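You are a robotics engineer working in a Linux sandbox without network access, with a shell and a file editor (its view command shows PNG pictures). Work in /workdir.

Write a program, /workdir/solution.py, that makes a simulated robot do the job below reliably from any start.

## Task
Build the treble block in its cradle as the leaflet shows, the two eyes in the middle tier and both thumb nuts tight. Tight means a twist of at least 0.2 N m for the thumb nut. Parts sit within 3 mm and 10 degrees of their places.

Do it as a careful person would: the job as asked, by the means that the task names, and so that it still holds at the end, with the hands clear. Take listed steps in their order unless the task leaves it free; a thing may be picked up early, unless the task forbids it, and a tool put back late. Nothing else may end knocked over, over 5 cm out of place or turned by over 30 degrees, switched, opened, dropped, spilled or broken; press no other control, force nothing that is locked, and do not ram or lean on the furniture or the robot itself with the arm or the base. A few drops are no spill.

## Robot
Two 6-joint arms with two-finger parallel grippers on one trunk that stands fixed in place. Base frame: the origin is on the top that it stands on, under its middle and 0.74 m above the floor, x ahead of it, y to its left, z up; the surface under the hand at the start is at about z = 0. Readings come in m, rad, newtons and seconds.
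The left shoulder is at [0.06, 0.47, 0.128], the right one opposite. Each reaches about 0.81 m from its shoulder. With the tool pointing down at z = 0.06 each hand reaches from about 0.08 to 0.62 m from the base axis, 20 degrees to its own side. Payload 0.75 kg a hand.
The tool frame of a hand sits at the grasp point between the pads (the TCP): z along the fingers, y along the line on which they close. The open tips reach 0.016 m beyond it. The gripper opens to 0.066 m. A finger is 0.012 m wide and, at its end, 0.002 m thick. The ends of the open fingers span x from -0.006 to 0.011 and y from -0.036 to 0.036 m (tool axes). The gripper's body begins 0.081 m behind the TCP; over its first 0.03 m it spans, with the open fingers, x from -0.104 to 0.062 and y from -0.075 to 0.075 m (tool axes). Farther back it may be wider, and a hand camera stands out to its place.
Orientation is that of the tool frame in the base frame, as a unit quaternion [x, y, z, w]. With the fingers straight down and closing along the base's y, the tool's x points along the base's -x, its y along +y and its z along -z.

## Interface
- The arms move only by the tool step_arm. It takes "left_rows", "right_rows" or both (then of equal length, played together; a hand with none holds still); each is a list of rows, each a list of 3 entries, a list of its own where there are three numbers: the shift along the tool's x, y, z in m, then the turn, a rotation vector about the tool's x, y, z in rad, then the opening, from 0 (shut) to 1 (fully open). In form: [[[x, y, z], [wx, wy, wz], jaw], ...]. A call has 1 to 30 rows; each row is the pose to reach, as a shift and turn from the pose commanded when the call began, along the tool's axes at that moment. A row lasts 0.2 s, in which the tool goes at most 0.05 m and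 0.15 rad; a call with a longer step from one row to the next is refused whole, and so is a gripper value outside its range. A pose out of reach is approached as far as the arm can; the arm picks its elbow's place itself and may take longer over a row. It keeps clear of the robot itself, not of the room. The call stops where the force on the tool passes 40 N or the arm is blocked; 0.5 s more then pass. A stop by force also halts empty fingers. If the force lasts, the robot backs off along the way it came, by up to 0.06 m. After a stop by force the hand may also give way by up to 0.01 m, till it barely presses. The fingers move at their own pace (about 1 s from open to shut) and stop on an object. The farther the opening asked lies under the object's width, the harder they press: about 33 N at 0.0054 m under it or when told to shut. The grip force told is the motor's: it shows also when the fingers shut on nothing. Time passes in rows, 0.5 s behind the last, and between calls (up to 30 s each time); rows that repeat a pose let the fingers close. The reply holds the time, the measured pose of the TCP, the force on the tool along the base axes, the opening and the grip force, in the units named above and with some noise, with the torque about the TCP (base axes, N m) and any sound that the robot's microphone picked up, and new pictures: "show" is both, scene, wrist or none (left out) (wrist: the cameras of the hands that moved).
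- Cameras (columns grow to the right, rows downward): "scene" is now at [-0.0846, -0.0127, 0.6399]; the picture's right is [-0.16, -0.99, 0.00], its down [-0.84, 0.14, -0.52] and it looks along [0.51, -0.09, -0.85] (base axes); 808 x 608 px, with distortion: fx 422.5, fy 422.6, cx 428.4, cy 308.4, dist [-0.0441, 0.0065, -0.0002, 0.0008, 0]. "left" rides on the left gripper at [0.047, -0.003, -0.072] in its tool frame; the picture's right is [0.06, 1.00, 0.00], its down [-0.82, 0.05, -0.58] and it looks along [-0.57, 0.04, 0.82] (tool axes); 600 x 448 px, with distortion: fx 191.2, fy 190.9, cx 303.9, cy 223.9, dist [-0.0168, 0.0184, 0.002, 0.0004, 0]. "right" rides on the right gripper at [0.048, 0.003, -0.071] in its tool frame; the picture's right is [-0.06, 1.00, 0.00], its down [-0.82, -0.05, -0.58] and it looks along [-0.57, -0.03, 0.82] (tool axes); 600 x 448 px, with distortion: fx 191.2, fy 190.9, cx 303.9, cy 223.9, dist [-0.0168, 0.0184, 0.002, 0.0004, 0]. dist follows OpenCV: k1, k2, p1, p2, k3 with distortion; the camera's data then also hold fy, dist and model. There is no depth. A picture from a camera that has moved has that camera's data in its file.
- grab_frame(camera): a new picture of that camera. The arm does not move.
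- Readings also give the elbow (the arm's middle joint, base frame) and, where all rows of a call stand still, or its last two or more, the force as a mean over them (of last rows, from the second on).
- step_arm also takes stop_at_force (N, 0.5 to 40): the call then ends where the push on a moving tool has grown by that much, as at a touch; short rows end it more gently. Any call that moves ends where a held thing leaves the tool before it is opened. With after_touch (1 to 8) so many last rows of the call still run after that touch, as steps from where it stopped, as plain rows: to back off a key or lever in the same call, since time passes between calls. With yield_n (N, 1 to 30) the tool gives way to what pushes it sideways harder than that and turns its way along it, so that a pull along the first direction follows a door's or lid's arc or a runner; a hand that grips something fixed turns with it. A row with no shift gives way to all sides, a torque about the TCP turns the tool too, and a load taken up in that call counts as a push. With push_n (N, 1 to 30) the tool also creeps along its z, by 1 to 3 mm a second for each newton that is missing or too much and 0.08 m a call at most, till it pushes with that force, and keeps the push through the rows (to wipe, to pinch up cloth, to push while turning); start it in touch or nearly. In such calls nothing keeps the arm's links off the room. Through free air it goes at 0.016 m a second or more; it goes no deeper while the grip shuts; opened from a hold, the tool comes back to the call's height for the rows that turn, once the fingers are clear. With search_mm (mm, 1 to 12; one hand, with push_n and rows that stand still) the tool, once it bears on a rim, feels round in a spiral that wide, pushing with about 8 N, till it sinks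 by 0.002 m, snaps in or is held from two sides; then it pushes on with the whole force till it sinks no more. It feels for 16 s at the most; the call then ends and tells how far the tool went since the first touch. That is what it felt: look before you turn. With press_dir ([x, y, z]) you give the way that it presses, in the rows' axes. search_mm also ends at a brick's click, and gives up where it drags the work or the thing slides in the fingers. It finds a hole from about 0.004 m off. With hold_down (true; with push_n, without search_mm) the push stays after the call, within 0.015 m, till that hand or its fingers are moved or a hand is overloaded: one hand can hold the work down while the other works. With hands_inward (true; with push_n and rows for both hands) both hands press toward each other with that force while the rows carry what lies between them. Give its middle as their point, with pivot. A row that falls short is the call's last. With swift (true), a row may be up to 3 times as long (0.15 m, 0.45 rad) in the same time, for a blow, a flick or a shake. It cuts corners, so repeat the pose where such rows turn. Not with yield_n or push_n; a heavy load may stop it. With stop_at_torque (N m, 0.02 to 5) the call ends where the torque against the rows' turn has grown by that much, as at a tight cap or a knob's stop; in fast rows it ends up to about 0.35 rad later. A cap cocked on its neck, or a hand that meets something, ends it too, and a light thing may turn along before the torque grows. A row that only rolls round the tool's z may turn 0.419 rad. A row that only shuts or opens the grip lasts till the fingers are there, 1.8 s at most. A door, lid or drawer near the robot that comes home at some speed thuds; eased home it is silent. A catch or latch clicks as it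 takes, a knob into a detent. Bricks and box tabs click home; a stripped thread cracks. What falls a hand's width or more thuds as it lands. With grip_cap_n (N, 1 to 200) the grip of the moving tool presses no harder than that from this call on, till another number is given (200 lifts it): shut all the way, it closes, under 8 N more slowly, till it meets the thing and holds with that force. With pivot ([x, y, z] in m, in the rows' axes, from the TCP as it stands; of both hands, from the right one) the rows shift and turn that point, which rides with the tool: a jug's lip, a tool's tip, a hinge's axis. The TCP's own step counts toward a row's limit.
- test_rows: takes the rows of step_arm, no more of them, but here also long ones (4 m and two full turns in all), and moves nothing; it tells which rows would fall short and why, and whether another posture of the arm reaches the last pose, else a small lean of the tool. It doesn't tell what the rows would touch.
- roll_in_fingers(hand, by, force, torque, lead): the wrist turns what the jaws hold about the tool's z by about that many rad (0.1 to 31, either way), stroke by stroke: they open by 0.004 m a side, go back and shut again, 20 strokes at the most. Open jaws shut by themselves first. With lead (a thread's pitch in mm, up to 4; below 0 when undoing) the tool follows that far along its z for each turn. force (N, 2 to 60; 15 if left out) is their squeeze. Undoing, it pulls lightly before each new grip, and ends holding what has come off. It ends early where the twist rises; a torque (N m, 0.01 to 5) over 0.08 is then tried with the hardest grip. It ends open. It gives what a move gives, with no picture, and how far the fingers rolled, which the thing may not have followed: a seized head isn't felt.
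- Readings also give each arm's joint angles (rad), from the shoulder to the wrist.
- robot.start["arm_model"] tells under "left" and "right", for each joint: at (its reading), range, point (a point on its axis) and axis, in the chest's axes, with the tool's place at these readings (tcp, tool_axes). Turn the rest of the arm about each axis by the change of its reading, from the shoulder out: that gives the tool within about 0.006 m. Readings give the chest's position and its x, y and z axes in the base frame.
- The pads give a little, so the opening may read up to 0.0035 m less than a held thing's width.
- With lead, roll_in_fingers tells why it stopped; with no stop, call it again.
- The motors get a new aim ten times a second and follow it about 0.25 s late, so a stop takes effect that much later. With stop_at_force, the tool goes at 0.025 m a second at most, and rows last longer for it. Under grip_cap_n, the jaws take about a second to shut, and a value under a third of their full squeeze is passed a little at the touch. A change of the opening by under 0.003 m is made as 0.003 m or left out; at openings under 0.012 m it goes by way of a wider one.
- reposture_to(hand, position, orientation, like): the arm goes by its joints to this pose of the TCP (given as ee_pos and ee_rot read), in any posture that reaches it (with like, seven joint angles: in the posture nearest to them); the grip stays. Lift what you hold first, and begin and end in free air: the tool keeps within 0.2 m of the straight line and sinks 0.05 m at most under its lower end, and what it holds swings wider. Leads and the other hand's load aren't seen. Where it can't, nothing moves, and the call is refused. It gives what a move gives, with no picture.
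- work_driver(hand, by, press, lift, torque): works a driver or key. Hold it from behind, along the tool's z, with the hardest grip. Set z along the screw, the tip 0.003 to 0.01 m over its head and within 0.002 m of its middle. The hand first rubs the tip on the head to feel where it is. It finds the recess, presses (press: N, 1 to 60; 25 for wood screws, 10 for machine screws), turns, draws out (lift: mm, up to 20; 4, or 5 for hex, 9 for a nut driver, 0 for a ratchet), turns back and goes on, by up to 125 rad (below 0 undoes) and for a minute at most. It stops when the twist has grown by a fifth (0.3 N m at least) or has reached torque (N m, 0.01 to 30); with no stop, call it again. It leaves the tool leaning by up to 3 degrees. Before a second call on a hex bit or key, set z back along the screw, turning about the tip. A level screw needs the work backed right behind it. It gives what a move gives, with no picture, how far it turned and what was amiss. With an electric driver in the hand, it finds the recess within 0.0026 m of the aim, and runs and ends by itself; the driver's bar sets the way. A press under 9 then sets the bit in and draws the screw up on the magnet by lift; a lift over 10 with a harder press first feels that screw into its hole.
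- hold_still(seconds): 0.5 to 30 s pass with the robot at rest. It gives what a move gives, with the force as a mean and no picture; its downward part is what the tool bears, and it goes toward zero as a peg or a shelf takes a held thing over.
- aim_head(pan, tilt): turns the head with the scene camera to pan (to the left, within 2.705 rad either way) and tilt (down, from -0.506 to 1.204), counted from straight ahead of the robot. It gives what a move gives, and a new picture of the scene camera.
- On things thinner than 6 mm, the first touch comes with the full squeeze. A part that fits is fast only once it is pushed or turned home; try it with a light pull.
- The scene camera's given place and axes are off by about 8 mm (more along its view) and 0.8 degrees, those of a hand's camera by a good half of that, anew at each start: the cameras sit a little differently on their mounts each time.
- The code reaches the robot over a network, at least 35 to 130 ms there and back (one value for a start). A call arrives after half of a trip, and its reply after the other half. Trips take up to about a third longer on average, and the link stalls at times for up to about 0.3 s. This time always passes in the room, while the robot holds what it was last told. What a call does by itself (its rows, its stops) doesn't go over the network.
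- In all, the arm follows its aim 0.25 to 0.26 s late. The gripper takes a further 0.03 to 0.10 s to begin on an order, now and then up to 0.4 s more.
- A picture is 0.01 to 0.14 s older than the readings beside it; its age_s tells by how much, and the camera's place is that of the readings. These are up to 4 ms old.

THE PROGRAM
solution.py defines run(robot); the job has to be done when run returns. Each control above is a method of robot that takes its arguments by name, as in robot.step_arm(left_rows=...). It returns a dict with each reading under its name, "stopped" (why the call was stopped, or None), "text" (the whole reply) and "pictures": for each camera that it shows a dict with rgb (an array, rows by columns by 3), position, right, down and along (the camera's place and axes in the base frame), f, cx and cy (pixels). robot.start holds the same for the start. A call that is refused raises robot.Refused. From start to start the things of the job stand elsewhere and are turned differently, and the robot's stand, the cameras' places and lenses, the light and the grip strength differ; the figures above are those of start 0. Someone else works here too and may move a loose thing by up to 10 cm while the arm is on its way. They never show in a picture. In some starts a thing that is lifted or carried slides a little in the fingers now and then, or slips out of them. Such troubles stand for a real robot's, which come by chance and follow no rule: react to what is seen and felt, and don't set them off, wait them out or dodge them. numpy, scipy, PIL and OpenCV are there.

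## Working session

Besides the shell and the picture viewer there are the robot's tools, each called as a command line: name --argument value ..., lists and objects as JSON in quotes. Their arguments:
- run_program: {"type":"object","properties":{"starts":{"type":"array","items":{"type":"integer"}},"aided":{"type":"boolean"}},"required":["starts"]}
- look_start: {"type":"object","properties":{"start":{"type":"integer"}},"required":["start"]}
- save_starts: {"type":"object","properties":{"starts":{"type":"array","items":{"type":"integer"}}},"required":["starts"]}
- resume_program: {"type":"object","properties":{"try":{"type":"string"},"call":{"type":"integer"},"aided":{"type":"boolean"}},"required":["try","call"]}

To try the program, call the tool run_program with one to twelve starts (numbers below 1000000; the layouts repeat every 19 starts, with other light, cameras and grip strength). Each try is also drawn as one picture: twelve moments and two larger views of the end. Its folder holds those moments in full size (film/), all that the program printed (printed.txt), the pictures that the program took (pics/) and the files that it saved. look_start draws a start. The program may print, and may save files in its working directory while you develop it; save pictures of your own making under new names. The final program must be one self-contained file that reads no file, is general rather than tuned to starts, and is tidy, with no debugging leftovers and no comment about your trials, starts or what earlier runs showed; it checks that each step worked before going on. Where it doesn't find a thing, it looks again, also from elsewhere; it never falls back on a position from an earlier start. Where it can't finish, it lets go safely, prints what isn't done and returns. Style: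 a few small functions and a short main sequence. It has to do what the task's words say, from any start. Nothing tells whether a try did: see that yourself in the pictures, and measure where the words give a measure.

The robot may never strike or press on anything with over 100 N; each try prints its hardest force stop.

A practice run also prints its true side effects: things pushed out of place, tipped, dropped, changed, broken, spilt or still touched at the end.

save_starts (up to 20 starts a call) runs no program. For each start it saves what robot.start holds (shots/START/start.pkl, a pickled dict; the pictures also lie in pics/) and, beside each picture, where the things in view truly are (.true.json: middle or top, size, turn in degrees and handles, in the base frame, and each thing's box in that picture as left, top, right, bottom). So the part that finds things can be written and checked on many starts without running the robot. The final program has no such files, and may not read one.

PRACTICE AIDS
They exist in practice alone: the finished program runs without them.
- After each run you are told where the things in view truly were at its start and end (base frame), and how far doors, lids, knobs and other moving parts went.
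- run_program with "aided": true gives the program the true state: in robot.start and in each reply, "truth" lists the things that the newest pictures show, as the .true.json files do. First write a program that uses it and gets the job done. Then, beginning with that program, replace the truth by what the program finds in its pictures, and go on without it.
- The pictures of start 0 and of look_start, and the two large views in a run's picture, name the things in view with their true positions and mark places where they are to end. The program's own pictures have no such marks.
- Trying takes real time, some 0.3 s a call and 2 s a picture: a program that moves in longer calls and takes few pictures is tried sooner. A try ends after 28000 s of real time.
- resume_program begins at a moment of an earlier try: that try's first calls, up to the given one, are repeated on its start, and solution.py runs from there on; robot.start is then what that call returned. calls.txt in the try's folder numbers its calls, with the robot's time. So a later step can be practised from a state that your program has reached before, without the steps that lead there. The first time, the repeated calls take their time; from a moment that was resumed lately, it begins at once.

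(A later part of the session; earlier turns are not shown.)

```bash
cd /workdir && ls && cat mk && wc -l s/*.py && cat s/a_geo.py s/b_shapes.py
```

```text
__pycache__
mk
pics
runs
s
shots
solution.py
start0
w
#!/bin/bash
cd /workdir
if [ "$1" = final ]; then cat s/[a-z]_*.py | grep -v '#DBG' > solution.py
else cat s/[a-z]_*.py w/log2.py > solution.py; fi
python3 -m py_compile solution.py
  135 s/a_geo.py
  133 s/b_shapes.py
  257 s/c_view.py
  107 s/d_belief.py
  151 s/e_arm.py
   36 s/f_plan.py
  188 s/g_world.py
    4 s/z_main.py
 1011 total
"""Builds the treble block in its cradle with two soft, roughly calibrated arms.

The head camera finds the parts. A sweep of the hand cameras then calibrates the arms, and every later
picture refines the arm, the parts and the grip in one filter. Lengths are in m; the shapes are in mm.
"""
import cv2
import numpy as np
from scipy.spatial.transform import Rotation

MM = 1e-3
UP = np.array([0, 0, 1.0])
SIDES = {"left": 1, "right": -1}


class Trouble(Exception):
    """A step has not worked."""


# ---------------------------------------------------------------- poses

def pose(R=np.eye(3), p=(0, 0, 0)):
    T = np.eye(4)
    T[:3, :3], T[:3, 3] = R, p
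    return T


def turn(axis, angle):
    i, j = (axis + 1) % 3, (axis + 2) % 3
    R = np.eye(3)
    R[i, i] = R[j, j] = np.cos(angle)
    R[j, i] = np.sin(angle)
    R[i, j] = -R[j, i]
    return R


def flat(x=0, y=0, yaw=0, z=0):
    return pose(turn(2, yaw), (x, y, z))


def shifted(T, by):
    return pose(T[:3, :3], T[:3, 3] + by)


def inv(T):
    return pose(T[:3, :3].T, -T[:3, :3].T @ T[:3, 3])


def apply(T, points):
    return points @ T[:3, :3].T + T[:3, 3]


def twist(x):
    return pose(Rotation.from_rotvec(x[3:]).as_matrix(), x[:3])


def untwist(T):
    return np.r_[T[:3, 3], Rotation.from_matrix(T[:3, :3]).as_rotvec()]


def adjoint(T):
    R = T[:3, :3]
    return np.block([[R, np.cross(T[:3, 3], R.T).T], [np.zeros((3, 3)), R]])


def yaw_of(T):
    return np.arctan2(T[1, 0], T[0, 0])


def upright(T, z=0):
    return flat(T[0, 3], T[1, 3], yaw_of(T), z)


def gap(A, B):
    return np.hypot(*(A[:2, 3] - B[:2, 3]))


# ---------------------------------------------------------------- arm kinematics

UPPER_ARM, FOREARM, HAND = np.array([0.05955, 0, 0.3]), 0.3, 0.1997
LOWEST = np.array([-2.9, -1.7, 0.45, -2.9, 0.25, -2.95])
HIGHEST = np.array([2.9, 1.15, 2.9, 2.9, 2.14, 2.95])
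FLANGE = turn(1, np.pi / 2)
DOWN = np.diag([-1.0, 1, -1])


def shoulder(side):
    return np.array([0.06, 0.47 * SIDES[side], 0.128])


def chain(q, side):
    """The tool's pose, and the axis of each joint with a point on it."""
    R0 = turn(2, q[0])
    R1 = R0 @ turn(1, q[1])
    R2 = R1 @ turn(1, q[2] - np.pi / 2)
    R3 = R2 @ turn(0, q[3])
    R5 = R3 @ turn(1, q[4]) @ turn(0, q[5])
    root = shoulder(side)
    elbow = root + R1 @ UPPER_ARM
    wrist = elbow + R2[:, 0] * FOREARM
    axes = np.array([UP, R0[:, 1], R0[:, 1], R2[:, 0], R3[:, 1], R5[:, 0]])
    return pose(R5 @ FLANGE, wrist + R5[:, 0] * HAND), axes, np.array([root, root, elbow, wrist, wrist, wrist])


def forward(q, side):
    return chain(q, side)[0]


def inverse(T, side):
    """Joint angles for a tool pose, elbow up. Out of reach, the arm comes out fully stretched."""
    wrist = T[:3, 3] - T[:3, 2] * HAND - shoulder(side)
    upper, kink = np.linalg.norm(UPPER_ARM), np.arctan2(UPPER_ARM[0], UPPER_ARM[2])
    bend = np.arccos(np.clip((wrist @ wrist - upper ** 2 - FOREARM ** 2) / (2 * upper * FOREARM), -1, 1))
    q0 = np.arctan2(wrist[1], wrist[0])
    q1 = np.arctan2(np.hypot(*wrist[:2]), wrist[2]) - kink
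    q1 -= np.arctan2(FOREARM * np.sin(bend), upper + FOREARM * np.cos(bend))
    M = (turn(2, q0) @ turn(1, q1 + bend + kink - np.pi / 2)).T @ T[:3, :3] @ FLANGE.T
    return np.array([q0, q1, bend + kink, np.arctan2(M[1, 0], -M[2, 0]),
                     np.arccos(np.clip(M[0, 0], -1, 1)), np.arctan2(M[0, 1], M[0, 2])])


def room_to_limits(q):
    return min((q - LOWEST).min(), (HIGHEST - q).min())


def weight_torques(q, side):
    """What the arm's own weight asks of each joint, N m."""
    T, axes, at = chain(q, side)
    links = ((1, 0.8, 0.25 * at[1] + 0.75 * at[2]), (2, 0.33, 0.65 * at[2] + 0.35 * at[3]),
             (3, 0.41, 0.16 * at[2] + 0.84 * at[3]), (5, 0.715, apply(T, np.array([-0.008, 0, -0.1]))))
    torques = np.zeros(6)
    for joint, mass, middle in links:
        arm = middle - at[:joint + 1]
        torques[:joint + 1] += 9.81 * mass * (arm[:, 0] * axes[:joint + 1, 1] - arm[:, 1] * axes[:joint + 1, 0])
    return torques


# ---------------------------------------------------------------- shapes

def oval(a, b, power=2.0, x=0, y=0, span=np.pi, n=48):
    angle = np.linspace(-span, span, n, endpoint=span < np.pi)
    c, s = np.cos(angle), np.sin(angle)
    r = (abs(c) ** power + abs(s) ** power) ** (-1 / power)
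    return np.c_[x + a * r * c, y + b * r * s]


def circle(r, x=0, y=0):
    return oval(r, r, 2, x, y)


def box(a, b, x=0):
    return np.array([[x + a, b], [x - a, b], [x - a, -b], [x + a, -b]], float)


def oval_end(a, b, power, cut):
    return oval(a, b, power, span=np.arctan2((1 - (cut / a) ** power) ** (1 / power), cut / a), n=33)


class Prism:
    """An outline with holes, drawn up from z0 to z1, with points and tangents along its rims."""

    def __init__(self, loops, z0, z1, top, side=None, walls=None, foot=True):
        self.loops = [np.array(loop) * MM for loop in loops]
        self.z0, self.z1, self.top, self.side, self.walls = z0 * MM, z1 * MM, top, side, walls
        self.middle = (self.loops[0].min(0) + self.loops[0].max(0)) / 2
        self.radius = np.linalg.norm(self.loops[0] - self.middle, axis=1).max()
        rims = [self.rim(loop, self.z1) for loop in self.loops]
        self.rims = np.vstack(rims + [self.rim(self.loops[0], self.z0 + 0.6 * MM)] * foot)
        self.corner = self.middle - self.radius - 0.3 * MM
        solid = np.zeros((int(2 * self.radius / 1e-4) + 8,) * 2, np.uint8)
        cv2.fillPoly(solid, [np.round((loop - self.corner) / 1e-4).astype(np.int32) for loop in self.loops], 1)
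        self.solid = cv2.erode(solid, np.ones((5, 5))) > 0

    @staticmethod
    def rim(loop, z):
        step = np.roll(loop, -1, 0) - loop
        length = np.linalg.norm(step, axis=1)
        run = np.r_[0, np.cumsum(length)]
        n = int(run[-1] / (1.5 * MM))
        at = (np.arange(n) + 0.5) * run[-1] / n
        i = np.searchsorted(run, at) - 1
        along = step[i] / length[i, None]
        return np.c_[loop[i] + (at - run[i])[:, None] * along, np.full(n, z), along, np.zeros(n)]

    def edges(self, eye):
        """Rows of point and tangent, with the upright edges as they show from the eye."""
        if not self.walls:
            return self.rims
        corners = self.loops[0]
        if self.walls == "round":
            d = eye[:2] - self.middle
            angle = np.arctan2(d[1], d[0]) + np.array([1, -1]) * np.arccos(min(1, self.radius / np.hypot(*d)))
            corners = self.middle + self.radius * np.c_[np.cos(angle), np.sin(angle)]
        z = np.arange(self.z0 + MM, self.z1, 1.5 * MM)
        lines = np.c_[np.repeat(corners, len(z), 0), np.tile(z, len(corners)), np.tile(UP, (len(z) * len(corners), 1))]
        return np.vstack([self.rims, lines])

    def hides(self, points, eye):
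        """Whether the prism lies between each point and the eye."""
        ray, off = eye - points + 1e-9, points[:, :2] - self.middle
        through = (np.array([[self.z0 + 1e-4], [self.z1 - 1e-4]]) - points[:, 2]) / ray[:, 2]
        square = (ray[:, :2] ** 2).sum(1)
        nearest = -(off * ray[:, :2]).sum(1) / square
        half = np.sqrt(np.maximum(nearest ** 2 - ((off ** 2).sum(1) - self.radius ** 2) / square, 0))
        enter = np.maximum(np.maximum(through.min(0), nearest - half), 0)
        leave = np.minimum(np.minimum(through.max(0), nearest + half), 1)
        hidden = leave > enter
        t = enter[hidden, None] + (leave - enter)[hidden, None] * np.linspace(0.04, 0.96, 9)
        cell = (points[hidden, None, :2] + t[..., None] * ray[hidden, None, :2] - self.corner) / 1e-4 + 0.5
        hidden[hidden] = self.solid[cell[..., 1].astype(int), cell[..., 0].astype(int)].any(1)
        return hidden


BOLT = 46
BOARD, CHEEK_TOP, POST_TOP, STUD_TOP = 12 * MM, 12 * MM, 96 * MM, 109 * MM


def make_shapes():
    plate = oval(63, 29, 2.78, n=96)
    holes = [box(5, 5, BOLT), box(5, 5, -BOLT), circle(6.5)]
    spacer = [oval_end(62, 28.9, 2.78, 34.5) - [BOLT, 0], box(5.1, 5.1)]
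    eye = Prism(spacer, 0, 16.6, "steel", "mirror")
    jaw = np.vstack([oval_end(63.8, 29.8, 2.78, 30), [[30, 36], [80, 36], [80, -36], [30, -36]]])
    return {
        "cradle": [Prism([box(90, 55)], 0, 11.5, "board", "board")]
        + [Prism([jaw * s], 12, 18, "blue") for s in (1, -1)]
        + [Prism([circle(3.7, x, y)], 12, 12.3, None, foot=False) for x in (75.1, -75.1) for y in (44.1, -44.1)],
        "bolted cheek": [Prism([plate], 0, 11.1, "oak", "oak"), Prism([circle(6)], 12, 94.4, "post", "post", "round")]
        + [Prism([box(4.5, 4.5, x)], 12, 94, "post", "post", "flat") for x in (BOLT, -BOLT)]
        + [Prism([circle(3, x)], 94, 106.8, None, None, "round", False) for x in (BOLT, -BOLT)],
        "partition": [Prism([plate] + holes, 0, 9.3, "oak", "oak")],
        "strapped cheek": [Prism([plate], 0, 9.9, "oak", "oak"),
                           Prism([oval(55.5, 10.6, 7.5, n=96)] + holes, 10, 13.9, "steel", foot=False)],
        "wooden spacer": [Prism(spacer, 0, 16.6, "red", "red")],
        "small eye": [Prism([circle(12.5, 28), circle(6.5, 28)], 3, 12.5, "steel", foot=False), eye],
        "large eye": [Prism([circle(20.1, 35), circle(13.3, 35)], 3, 12.7, "steel", foot=False), eye],
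        "bush": [Prism([circle(9.7), circle(6.8)], 0, 16, "bronze", "bronze", "round")],
        "sheave": [Prism([circle(25.85), circle(10.75)], 0, 15.5, "dark", "dark")],
        "nut": [Prism([circle(12.6), circle(3.3)], 0, 13.85, "brass", "brass", "round")],
    }


SHAPES = make_shapes()
LOOKS_ALIKE = {"cradle": 2, "bolted cheek": 2, "partition": 2, "strapped cheek": 2, "wooden spacer": 1,
               "small eye": 1, "large eye": 1, "bush": 24, "sheave": 24, "nut": 24}  # times in a full turn
FINGER = ((16, -3.5, 8.5, 2), (0, -8, 13, 8), (-20, -14, 19, 17), (-40, -21, 26, 23), (-55, -26, 30, 24),
          (-81, -19, 24, 24))  # sections: z, x from, x to, thickness
HAND_BOXES = (((-19, -75, -108), (25, 75, -81)), ((24, -10, -90), (65, 10, -67)), ((-50, -22, -140), (25, 22, -85)),
              ((-104, -26, -140), (-50, 26, -92)), ((-30, -30, -230), (30, 30, -140)))


def hand_cloud():
    """Points on the fingers when shut, the way each moves as they open, and points on the rest of the hand."""
    sections, fingers, body = np.array(FINGER[::-1], float), [], []
    for z in np.r_[16:-20:-3, -20:-82:-5]:
        x0, x1, thick = (np.interp(z, sections[:, 0], sections[:, k]) for k in (1, 2, 3))
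        ring = box((x1 - x0) / 2, thick / 2, (x0 + x1) / 2) + [0, thick / 2]
        for a, b in zip(ring, np.roll(ring, 1, 0)):
            fingers += [[*p, z] for p in np.linspace(a, b, int(np.hypot(*(b - a)) / 5) + 1, endpoint=False)]
    for (low, high), step in zip(HAND_BOXES, (5, 5, 8, 8, 15)):
        grid = np.stack(np.meshgrid(*[np.linspace(a, b, (b - a) // step + 2) for a, b in zip(low, high)]), -1)
        body.append(grid[(np.isclose(grid, low) | np.isclose(grid, high)).any(-1)])
    fingers, body = np.array(fingers), np.vstack(body)
    points = np.vstack([fingers, fingers * [1, -1, 1], body]) * MM
    return points, np.outer(np.repeat([0.5, -0.5, 0], [len(fingers), len(fingers), len(body)]), [0, 1, 0])


HAND_POINTS, HAND_SPREAD = hand_cloud()
```

```bash
cd /workdir && cat s/c_view.py s/d_belief.py
```

```text
# ---------------------------------------------------------------- pictures

class View:
    """A picture with its lens; free marks what the robot does not hide."""

    def __init__(self, picture):
        self.rgb = picture["rgb"].astype(np.float32)
        self.focal, self.centre = np.array([picture["f"], picture["fy"]]), np.array([picture["cx"], picture["cy"]])
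        self.lens = picture["dist"]
        axes = np.c_[picture["right"], picture["down"], picture["along"]]
        self.told = pose(Rotation.from_matrix(axes).as_matrix(), picture["position"])
        self.free = np.ones(self.rgb.shape[:2], np.uint8)
        self.grain = None

    def pixels(self, points):
        x, y = (np.clip(points[..., k] / np.maximum(points[..., 2], 1e-4), -2.5, 2.5) for k in (0, 1))
        k1, k2, p1, p2, k3 = self.lens
        r = x * x + y * y
        bulge = 1 + r * (k1 + r * (k2 + r * k3))
        bent = [x * bulge + 2 * p1 * x * y + p2 * (r + 2 * x * x), y * bulge + p1 * (r + 2 * y * y) + 2 * p2 * x * y]
        return np.stack(bent, -1) * self.focal + self.centre

    def shows(self, points):
        uv = self.pixels(points)
        inside = (points[..., 2] > 0.02) & ((uv > 3) & (uv < np.array(self.free.shape[::-1]) - 4)).all(-1)
        inside[inside] = self.free[uv[inside][:, 1].astype(int), uv[inside][:, 0].astype(int)] > 0
        return inside

    def cover(self, points, margin):
        """Marks the hull of these points as hidden."""
        hull = cv2.convexHull(self.pixels(points).astype(np.int32))
        cv2.fillConvexPoly(self.free, hull, 0)
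        cv2.polylines(self.free, [hull], True, 0, 2 * margin)

    def across(self, points, tangents):
        """For edge points: pixel, normal, and how the pixel moves along the normal as the point moves."""
        uv = self.pixels(points)
        slope = np.stack([self.pixels(points + 1e-5 * e) - uv for e in np.eye(3)], -1) / 1e-5
        along = np.einsum("nij,nj->ni", slope, tangents) + 1e-9
        normal = along[:, ::-1] * [-1, 1] / np.linalg.norm(along, axis=1)[:, None]
        return uv, normal, np.einsum("ni,nij->nj", normal, slope), np.linalg.norm(along, axis=1) * 1.5 * MM

    def nearest_edge(self, uv, normal, reach):
        """How far along each normal the picture has an edge, and how clear that is."""
        steps = np.arange(-reach - 1, reach + 1.01, 0.5)
        line, aside = uv[:, None] + steps[:, None] * normal[:, None], (normal[:, ::-1] * [1, -1])[:, None]
        profile = sum(cv2.remap(self.rgb, (line + k * aside).astype(np.float32), None, cv2.INTER_CUBIC,
                                borderMode=cv2.BORDER_REPLICATE) for k in (-0.8, 0, 0.8)) / 3
        rise = np.linalg.norm(profile[:, 2:] - profile[:, :-2], axis=2)
        steps, mid = steps[2:-2], rise[:, 1:-1]
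        score = ((mid >= rise[:, :-2]) & (mid > rise[:, 2:])) * mid / (mid + 25) * np.exp(-0.85 * (steps / reach) ** 2)
        rows, best = np.arange(len(uv)), score.argmax(1)
        a, b, c = (rise[rows, best + k] for k in range(3))
        found = score[rows, best] > 0
        return steps[best] + found * 0.25 * (a - c) / np.minimum(a - 2 * b + c, -1e-6), found * b * b / (b * b + 225)

    def best_shift(self, uv, normal, reach):
        """The shift of these edge points that lays them best on edges of their own direction, and its score."""
        if self.grain is None:
            soft = cv2.GaussianBlur(self.rgb, (0, 0), 0.8)
            gx, gy = cv2.Sobel(soft, -1, 1, 0) / 8, cv2.Sobel(soft, -1, 0, 1) / 8
            grain = np.dstack([(gx * gx - gy * gy).sum(2), 2 * (gx * gy).sum(2)])
            grain *= (self.free / ((gx * gx + gy * gy).sum(2) + 64))[..., None]
            self.grain = cv2.GaussianBlur(grain, (0, 0), 0.8)
        some = np.linspace(0, len(uv) - 1, min(200, len(uv))).astype(int)
        shifts = np.mgrid[-reach:reach + 1, -reach:reach + 1].reshape(2, -1).T
        grain = cv2.remap(self.grain, (uv[some] + shifts[:, None]).astype(np.float32), None, cv2.INTER_LINEAR)
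        nx, ny = normal[some].T
        score = (grain[..., 0] * (nx * nx - ny * ny) + grain[..., 1] * 2 * nx * ny).mean(1)
        return shifts[score.argmax()], score.max()


def visible_edges(view, kind, T, others=()):
    """The edges of a thing at T in the camera's frame that neither it nor the others (kind, pose) hide."""
    eye = inv(T)[:3, 3]
    edges = np.vstack([prism.edges(eye) for prism in SHAPES[kind]])
    edges = edges[view.shows(apply(T, edges[:, :3]))]
    for other, at in [(kind, T), *others]:
        back = inv(at)
        for prism in SHAPES[other]:
            edges = edges[~prism.hides(apply(back @ T, edges[:, :3]), back[:3, 3])]
    return edges


def edge_evidence(view, edges, T, reach):
    """Normal equations for a small motion of the thing in its own frame, and the share of edges that fit."""
    uv, normal, slope, length = view.across(apply(T, edges[:, :3]), edges[:, 3:] @ T[:3, :3].T)
    miss, clear = view.nearest_edge(uv, normal, reach)
    slope = slope @ T[:3, :3]
    rows = np.c_[slope, np.cross(edges[:, :3], slope)]
    weight = clear * np.minimum(1, length / 2) / (1 + (miss * 3 / reach) ** 2)
    return rows.T @ (rows * weight[:, None]), rows.T @ (weight * miss), np.mean((abs(miss) < 0.8) & (clear > 0.15))


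def fit_on_table(view, camera, kind, T):
    """Slides and turns a thing on the table till its edges fit. Returns its pose and the share that fit."""
    share, free = 0, [0, 1, 5]
    for reach in (4, 3, 2, 2):
        edges = visible_edges(view, kind, inv(camera) @ T)
        if len(edges) < 20:
            return T, 0
        H, g, share = edge_evidence(view, edges, inv(camera) @ T, reach)
        stiff = np.diag([1e4, 1e4, 1e2 if LOOKS_ALIKE[kind] < 3 else 1e9])
        T = T @ flat(*np.linalg.solve(H[np.ix_(free, free)] + stiff, g[free]))
    return T, share


def spot_evidence(view, T, point, uv, sigma):
    """Normal equations for a point of the thing that shows at pixel uv."""
    at = apply(T, point)
    slope = np.stack([view.pixels(at + 1e-5 * e) - view.pixels(at) for e in T[:3, :3].T], -1) / 1e-5
    rows = np.c_[slope, np.cross(point, slope)] / sigma
    return rows.T @ rows, rows.T @ (uv - view.pixels(at)) / sigma


# ---------------------------------------------------------------- finding things by colour and outline

CELL = 1.5 * MM
TABLE = np.array([[0.0, -0.76], [0.8, 0.76]])
SIGHT_LEVEL = 8 * MM
# Mean and spread of log red/green, log blue/green and log brightness, each counted from the table's.
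MATERIALS = {"table": ((0.01, 0, -0.05), (0.05, 0.035, 0.2)), "oak": ((0.5, -0.41, -0.15), (0.07, 0.09, 0.28)),
             "board": ((0.38, -0.19, 0), (0.05, 0.05, 0.2)), "blue": ((0.15, 0.14, -0.2), (0.05, 0.05, 0.25)),
             "red": ((0.57, -0.14, -0.5), (0.13, 0.08, 0.38)), "dark": ((0.29, 0.015, -0.78), (0.07, 0.04, 0.28)),
             "steel": ((0.25, 0.025, -0.05), (0.06, 0.045, 0.32)), "mirror": ((0.06, 0.02, -0.5), (0.09, 0.04, 0.22)),
             "bronze": ((0.3, -0.28, -0.7), (0.13, 0.1, 0.33)), "brass": ((0.45, -0.52, -0.45), (0.13, 0.14, 0.3)),
             "post": ((0.17, -0.06, -0.56), (0.11, 0.07, 0.2))}


class TableMap:
    """A picture redrawn as if from straight above, with how well each cell suits each material (-1 to 1)."""

    def __init__(self, view, camera, bounds=TABLE):
        self.eye = camera[:3, 3]
        x, y = np.meshgrid(*[np.arange(a, b, CELL) for a, b in TABLE.T])
        points = apply(inv(camera), np.dstack([x, y, np.full(x.shape, SIGHT_LEVEL)]))
        near = np.hypot(x - self.eye[0], y - self.eye[1]) < 1.7 * self.eye[2]
        self.seen = near & (x < bounds[1, 0]) & (y > bounds[0, 1]) & (y < bounds[1, 1])
        self.seen &= (np.hypot(x - 0.06, abs(y) - 0.47) > 0.1) & (np.hypot(x, y) > 0.06)
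        self.seen[self.seen] = view.shows(points[self.seen])
        uv = np.zeros((*x.shape, 2), np.float32)
        uv[self.seen] = view.pixels(points[self.seen])
        log = np.log(cv2.remap(view.rgb, uv, None, cv2.INTER_LINEAR) + 8)
        bare = self.seen & (log[..., 1] - log[..., 0] > 0.12)
        log -= np.median(log[bare], 0) if bare.any() else 0
        self.colour = np.dstack([log[..., 0] - log[..., 1], log[..., 2] - log[..., 1], log.mean(2)])
        colours = self.colour[self.seen]
        far = {name: (((colours - mean) / spread) ** 2).sum(1) for name, (mean, spread) in MATERIALS.items()}
        least = np.minimum(np.min(list(far.values()), 0), 12)
        self.suits = {name: np.zeros(x.shape, np.float32) for name in far}
        for name in far:
            self.suits[name][self.seen] = 2 * np.exp((least - far[name]) / 6) - 1
        self.suits["post"] = np.max([self.suits["post"], self.suits["steel"], np.minimum(self.suits["oak"], 0)], 0)
        self.stuff = self.seen & (self.suits["table"] < 0)

    def table_bounds(self):
        bare = cv2.erode((self.suits["table"] > 0.5).astype(np.uint8), np.ones((5, 5)))
        _, labels, stats, _ = cv2.connectedComponentsWithStats(bare)
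        cells = np.argwhere(labels == 1 + stats[1:, cv2.CC_STAT_AREA].argmax())[:, ::-1]
        return TABLE[0] + np.percentile(cells, [0.2, 99.8], axis=0) * CELL

    def leaflet(self):
        """The corners of the leaflet, which leans back from a long white foot."""
        paper = ((self.suits["steel"] > 0) & self.stuff).astype(np.uint8)
        paper = cv2.morphologyEx(paper, cv2.MORPH_CLOSE, np.ones((3, 3)))
        cells = np.argwhere(cv2.morphologyEx(paper, cv2.MORPH_OPEN, np.ones((161, 1))))[:, ::-1]
        if not len(cells):
            raise Trouble("the leaflet is not in sight")
        foot = TABLE[0] + cells[cells[:, 0] < cells[:, 0].min() + 8] * CELL
        return np.array([[foot[:, 0].min() + back, y, z] for back, z in ((0, 0), (0.155, 0.26))
                         for y in (foot[:, 1].min(), foot[:, 1].max())])

    def cells(self, points):
        """Where points in the room show on the map."""
        drop = (self.eye[2] - SIGHT_LEVEL) / np.maximum(self.eye[2] - points[:, 2:], 0.02)
        return (self.eye[:2] + (points[:, :2] - self.eye[:2]) * drop - TABLE[0]) / CELL

    def stencil(self, kind, T):
        """A mask for each material of the thing, the cell of their corner, and the whole outline."""
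        def cells(loop, z):
            return self.cells(apply(T, np.c_[loop, np.full(len(loop), z)]))
        faces = []
        for prism in SHAPES[kind]:
            top = [cells(loop, prism.z1) for loop in prism.loops]
            if prism.side:
                both = np.vstack([top[0], cells(prism.loops[0], prism.z0)]).astype(np.float32)
                faces.append((prism.side, cv2.convexHull(both)[:, 0]))
            faces += [(prism.top, top[0])] + [(None, hole) for hole in top[1:]]
        corner = np.floor(np.vstack([face for _, face in faces]).min(0)).astype(int)
        size = np.ceil(np.vstack([face for _, face in faces]).max(0)).astype(int) - corner + 1
        names, label = [None, *MATERIALS], np.full(size[::-1], -1, np.int16)
        for name, face in faces:
            face = [np.round((face - corner) * 16).astype(np.int32)]
            cv2.fillPoly(label, face, names.index(name), shift=4)
            cv2.polylines(label, face, True, 0, shift=4)
        used = {name for name, _ in faces if name}
        return {name: (label == names.index(name)).astype(np.float32) for name in used}, corner, label >= 0

    @staticmethod
    def window(image, corner, shape):
        rows, columns = (np.arange(corner[1 - k], corner[1 - k] + shape[k]) for k in (0, 1))
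        return image.take(rows, 0, mode="clip").take(columns, 1, mode="clip")

    def match(self, kind, T, reach):
        """The best place for a thing within reach cells of T: summed score, mean score and pose."""
        masks, corner, outline = self.stencil(kind, T)
        shape = np.array(outline.shape) + 2 * reach[::-1]
        score = sum(cv2.matchTemplate(self.window(self.suits[name], corner - reach, shape), mask, cv2.TM_CCORR)
                    for name, mask in masks.items())
        _, best, _, at = cv2.minMaxLoc(score)
        return best, best / sum(mask.sum() for mask in masks.values()), shifted(T, np.r_[(at - reach) * CELL, 0])

    def best_fit(self, kind, middle, reach):
        alike = LOOKS_ALIKE[kind]
        yaws = np.arange(0, 2 * np.pi / alike, np.radians(15))
        best = max((self.match(kind, flat(*middle, yaw), reach) for yaw in yaws), key=lambda fit: fit[0])
        for step in np.radians([6, 3]):
            turns = (-step, 0, step) if alike < 3 else (0,)
            best = max((self.match(kind, best[2] @ flat(yaw=t), np.array([4, 4])) for t in turns), key=lambda f: f[0])
        return best

    def strike(self, kind, T):
        """Takes a thing off the map. Returns the share of bare table in what shows around it."""
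        _, corner, outline = self.stencil(kind, T)
        wide, snug = (cv2.dilate(np.pad(outline, 6).astype(np.uint8), np.ones((n, n))) > 0 for n in (13, 3))
        ring = self.window(self.suits["table"], corner - 6, wide.shape)[wide & ~snug]
        rows, columns = np.nonzero(snug)
        cells = (np.clip(rows + corner[1] - 6, 0, len(self.seen) - 1),
                 np.clip(columns + corner[0] - 6, 0, self.seen.shape[1] - 1))
        self.stuff[cells] = False
        for name in MATERIALS:
            self.suits[name][cells] = 0 if name == "table" else -0.3
        return (ring > 0).sum() / max(1, (ring != 0).sum())

    def things(self, kinds):
        """Kind, pose and score of whatever lies on the table and has not been struck off."""
        found = []
        solid = cv2.morphologyEx(self.stuff.astype(np.uint8), cv2.MORPH_OPEN, np.ones((3, 3)))
        count, labels = cv2.connectedComponents(cv2.dilate(solid, np.ones((3, 3))))
        for patch in (labels == n for n in range(1, count)):
            while True:
                fits = []
                for kind in kinds:
                    main = max(SHAPES[kind], key=lambda prism: prism.radius)
                    cells = np.argwhere(patch & (self.suits[main.top] > 0.3))[:, ::-1]
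                    if len(cells) > 0.25 * cv2.contourArea((main.loops[0] / CELL).astype(np.float32)):
                        middle = TABLE[0] + (cells.min(0) + cells.max(0)) / 2 * CELL
                        fits.append((*self.best_fit(kind, middle, np.ptp(cells, axis=0) // 2 + 8), kind))
                fits = [fit for fit in fits if fit[1] > 0.42]
                if not fits:
                    break
                _, score, T, kind = max(fits, key=lambda fit: fit[0] * fit[1] ** 0.5)
                if self.strike(kind, T) > 0.3:
                    found.append((kind, T, score))
        return found


# ---------------------------------------------------------------- what is known, and how well

def spread(shift, angle):
    """Standard deviations of a pose from mm and mrad, each one number or three."""
    return np.r_[np.broadcast_to(shift, 3), np.broadcast_to(angle, 3)] * 1e-3


LYING = spread((15, 15, 0.05), (0.3, 0.3, 200))


class Belief:
    """A Kalman filter over poses and joint errors, six numbers to each unknown."""

    def __init__(self):
        self.unknowns, self.P = [], np.zeros((0, 0))

    def slot(self, unknown):
        k = 6 * self.unknowns.index(unknown)
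        return slice(k, k + 6)

    def doubt(self, unknown, sigma, keep=0.0):
        """Adds doubt about an unknown; keep is the share that stays of what was known."""
        if unknown not in self.unknowns:
            self.unknowns.append(unknown)
            self.P = np.pad(self.P, (0, 6))
        k = self.slot(unknown)
        self.P[k] *= keep
        self.P[:, k] *= keep
        self.P[k, k] += np.diag(sigma ** 2) if sigma.ndim == 1 else sigma @ sigma.T

    def slopes(self, links, thing):
        """How the thing moves before the camera, in its own frame, as each unknown changes."""
        J = np.zeros((6, len(self.P)))
        back = inv(thing.place())
        for unknown, frame, gear in links:
            J[:, self.slot(unknown)] -= adjoint(back @ frame) @ gear
        for unknown, frame, gear in thing.links():
            J[:, self.slot(unknown)] += adjoint(back @ frame) @ gear
        return J

    def update(self, camera, evidence, rounds, pull=None):
        """Takes in evidence(round), a list of (thing, H, g), anew in each round as the unknowns move."""
        moved = np.zeros(len(self.P)) if pull is None else pull
        floor = np.diag(spread(0.1, 2) ** 2)
        for step in rounds:
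            H, g, links = np.zeros_like(self.P), np.zeros(len(self.P)), camera.links()
            for thing, H1, g1 in evidence(step):
                J = self.slopes(links, thing)
                capped = J.T @ np.linalg.inv(np.eye(6) + H1 @ floor)
                H, g = H + capped @ H1 @ J, g + capped @ g1
            blend = np.eye(len(H)) + self.P @ H
            change = np.linalg.solve(blend, self.P @ g - moved)
            moved += change
            for unknown, part in zip(self.unknowns, change.reshape(-1, 6)):
                unknown.change(part)
        self.P = np.linalg.solve(blend, self.P)
        self.P = (self.P + self.P.T) / 2


class Error:
    """Six numbers by which a model is off."""

    def __init__(self, sigma):
        self.sigma, self.value = sigma, np.zeros(6)

    def change(self, by):
        self.value = self.value + by


class Thing:
    """A part. Its pose T counts from the base, or from the tool while an arm holds it."""

    def __init__(self, kind, T):
        self.kind, self.T, self.holder, self.built = kind, T, None, False

    def change(self, by):
        self.T = self.T @ twist(by)

    def place(self):
        return self.holder.tool() @ self.T if self.holder else self.T

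    def links(self):
        return (self.holder.links() if self.holder else []) + [(self, self.place(), np.eye(6))]


class Camera:
    """A camera on an arm, or on the head, with the error of its mount."""

    def __init__(self, name, arm=None):
        self.name, self.arm, self.mount = name, arm, None
        self.error = Error(spread(6, 10) if arm is None else spread(4, 6))

    def place(self):
        return (self.arm.tool() if self.arm else np.eye(4)) @ self.mount @ twist(self.error.value)

    def links(self):
        return (self.arm.links() if self.arm else []) + [(self.error, self.place(), np.eye(6))]

    def view(self, reply):
        view = View(reply["pictures"][self.name])
        if self.arm is None:
            self.mount = view.told
        elif self.mount is None:
            self.mount = inv(forward(self.arm.q, self.name)) @ view.told
        return view
```

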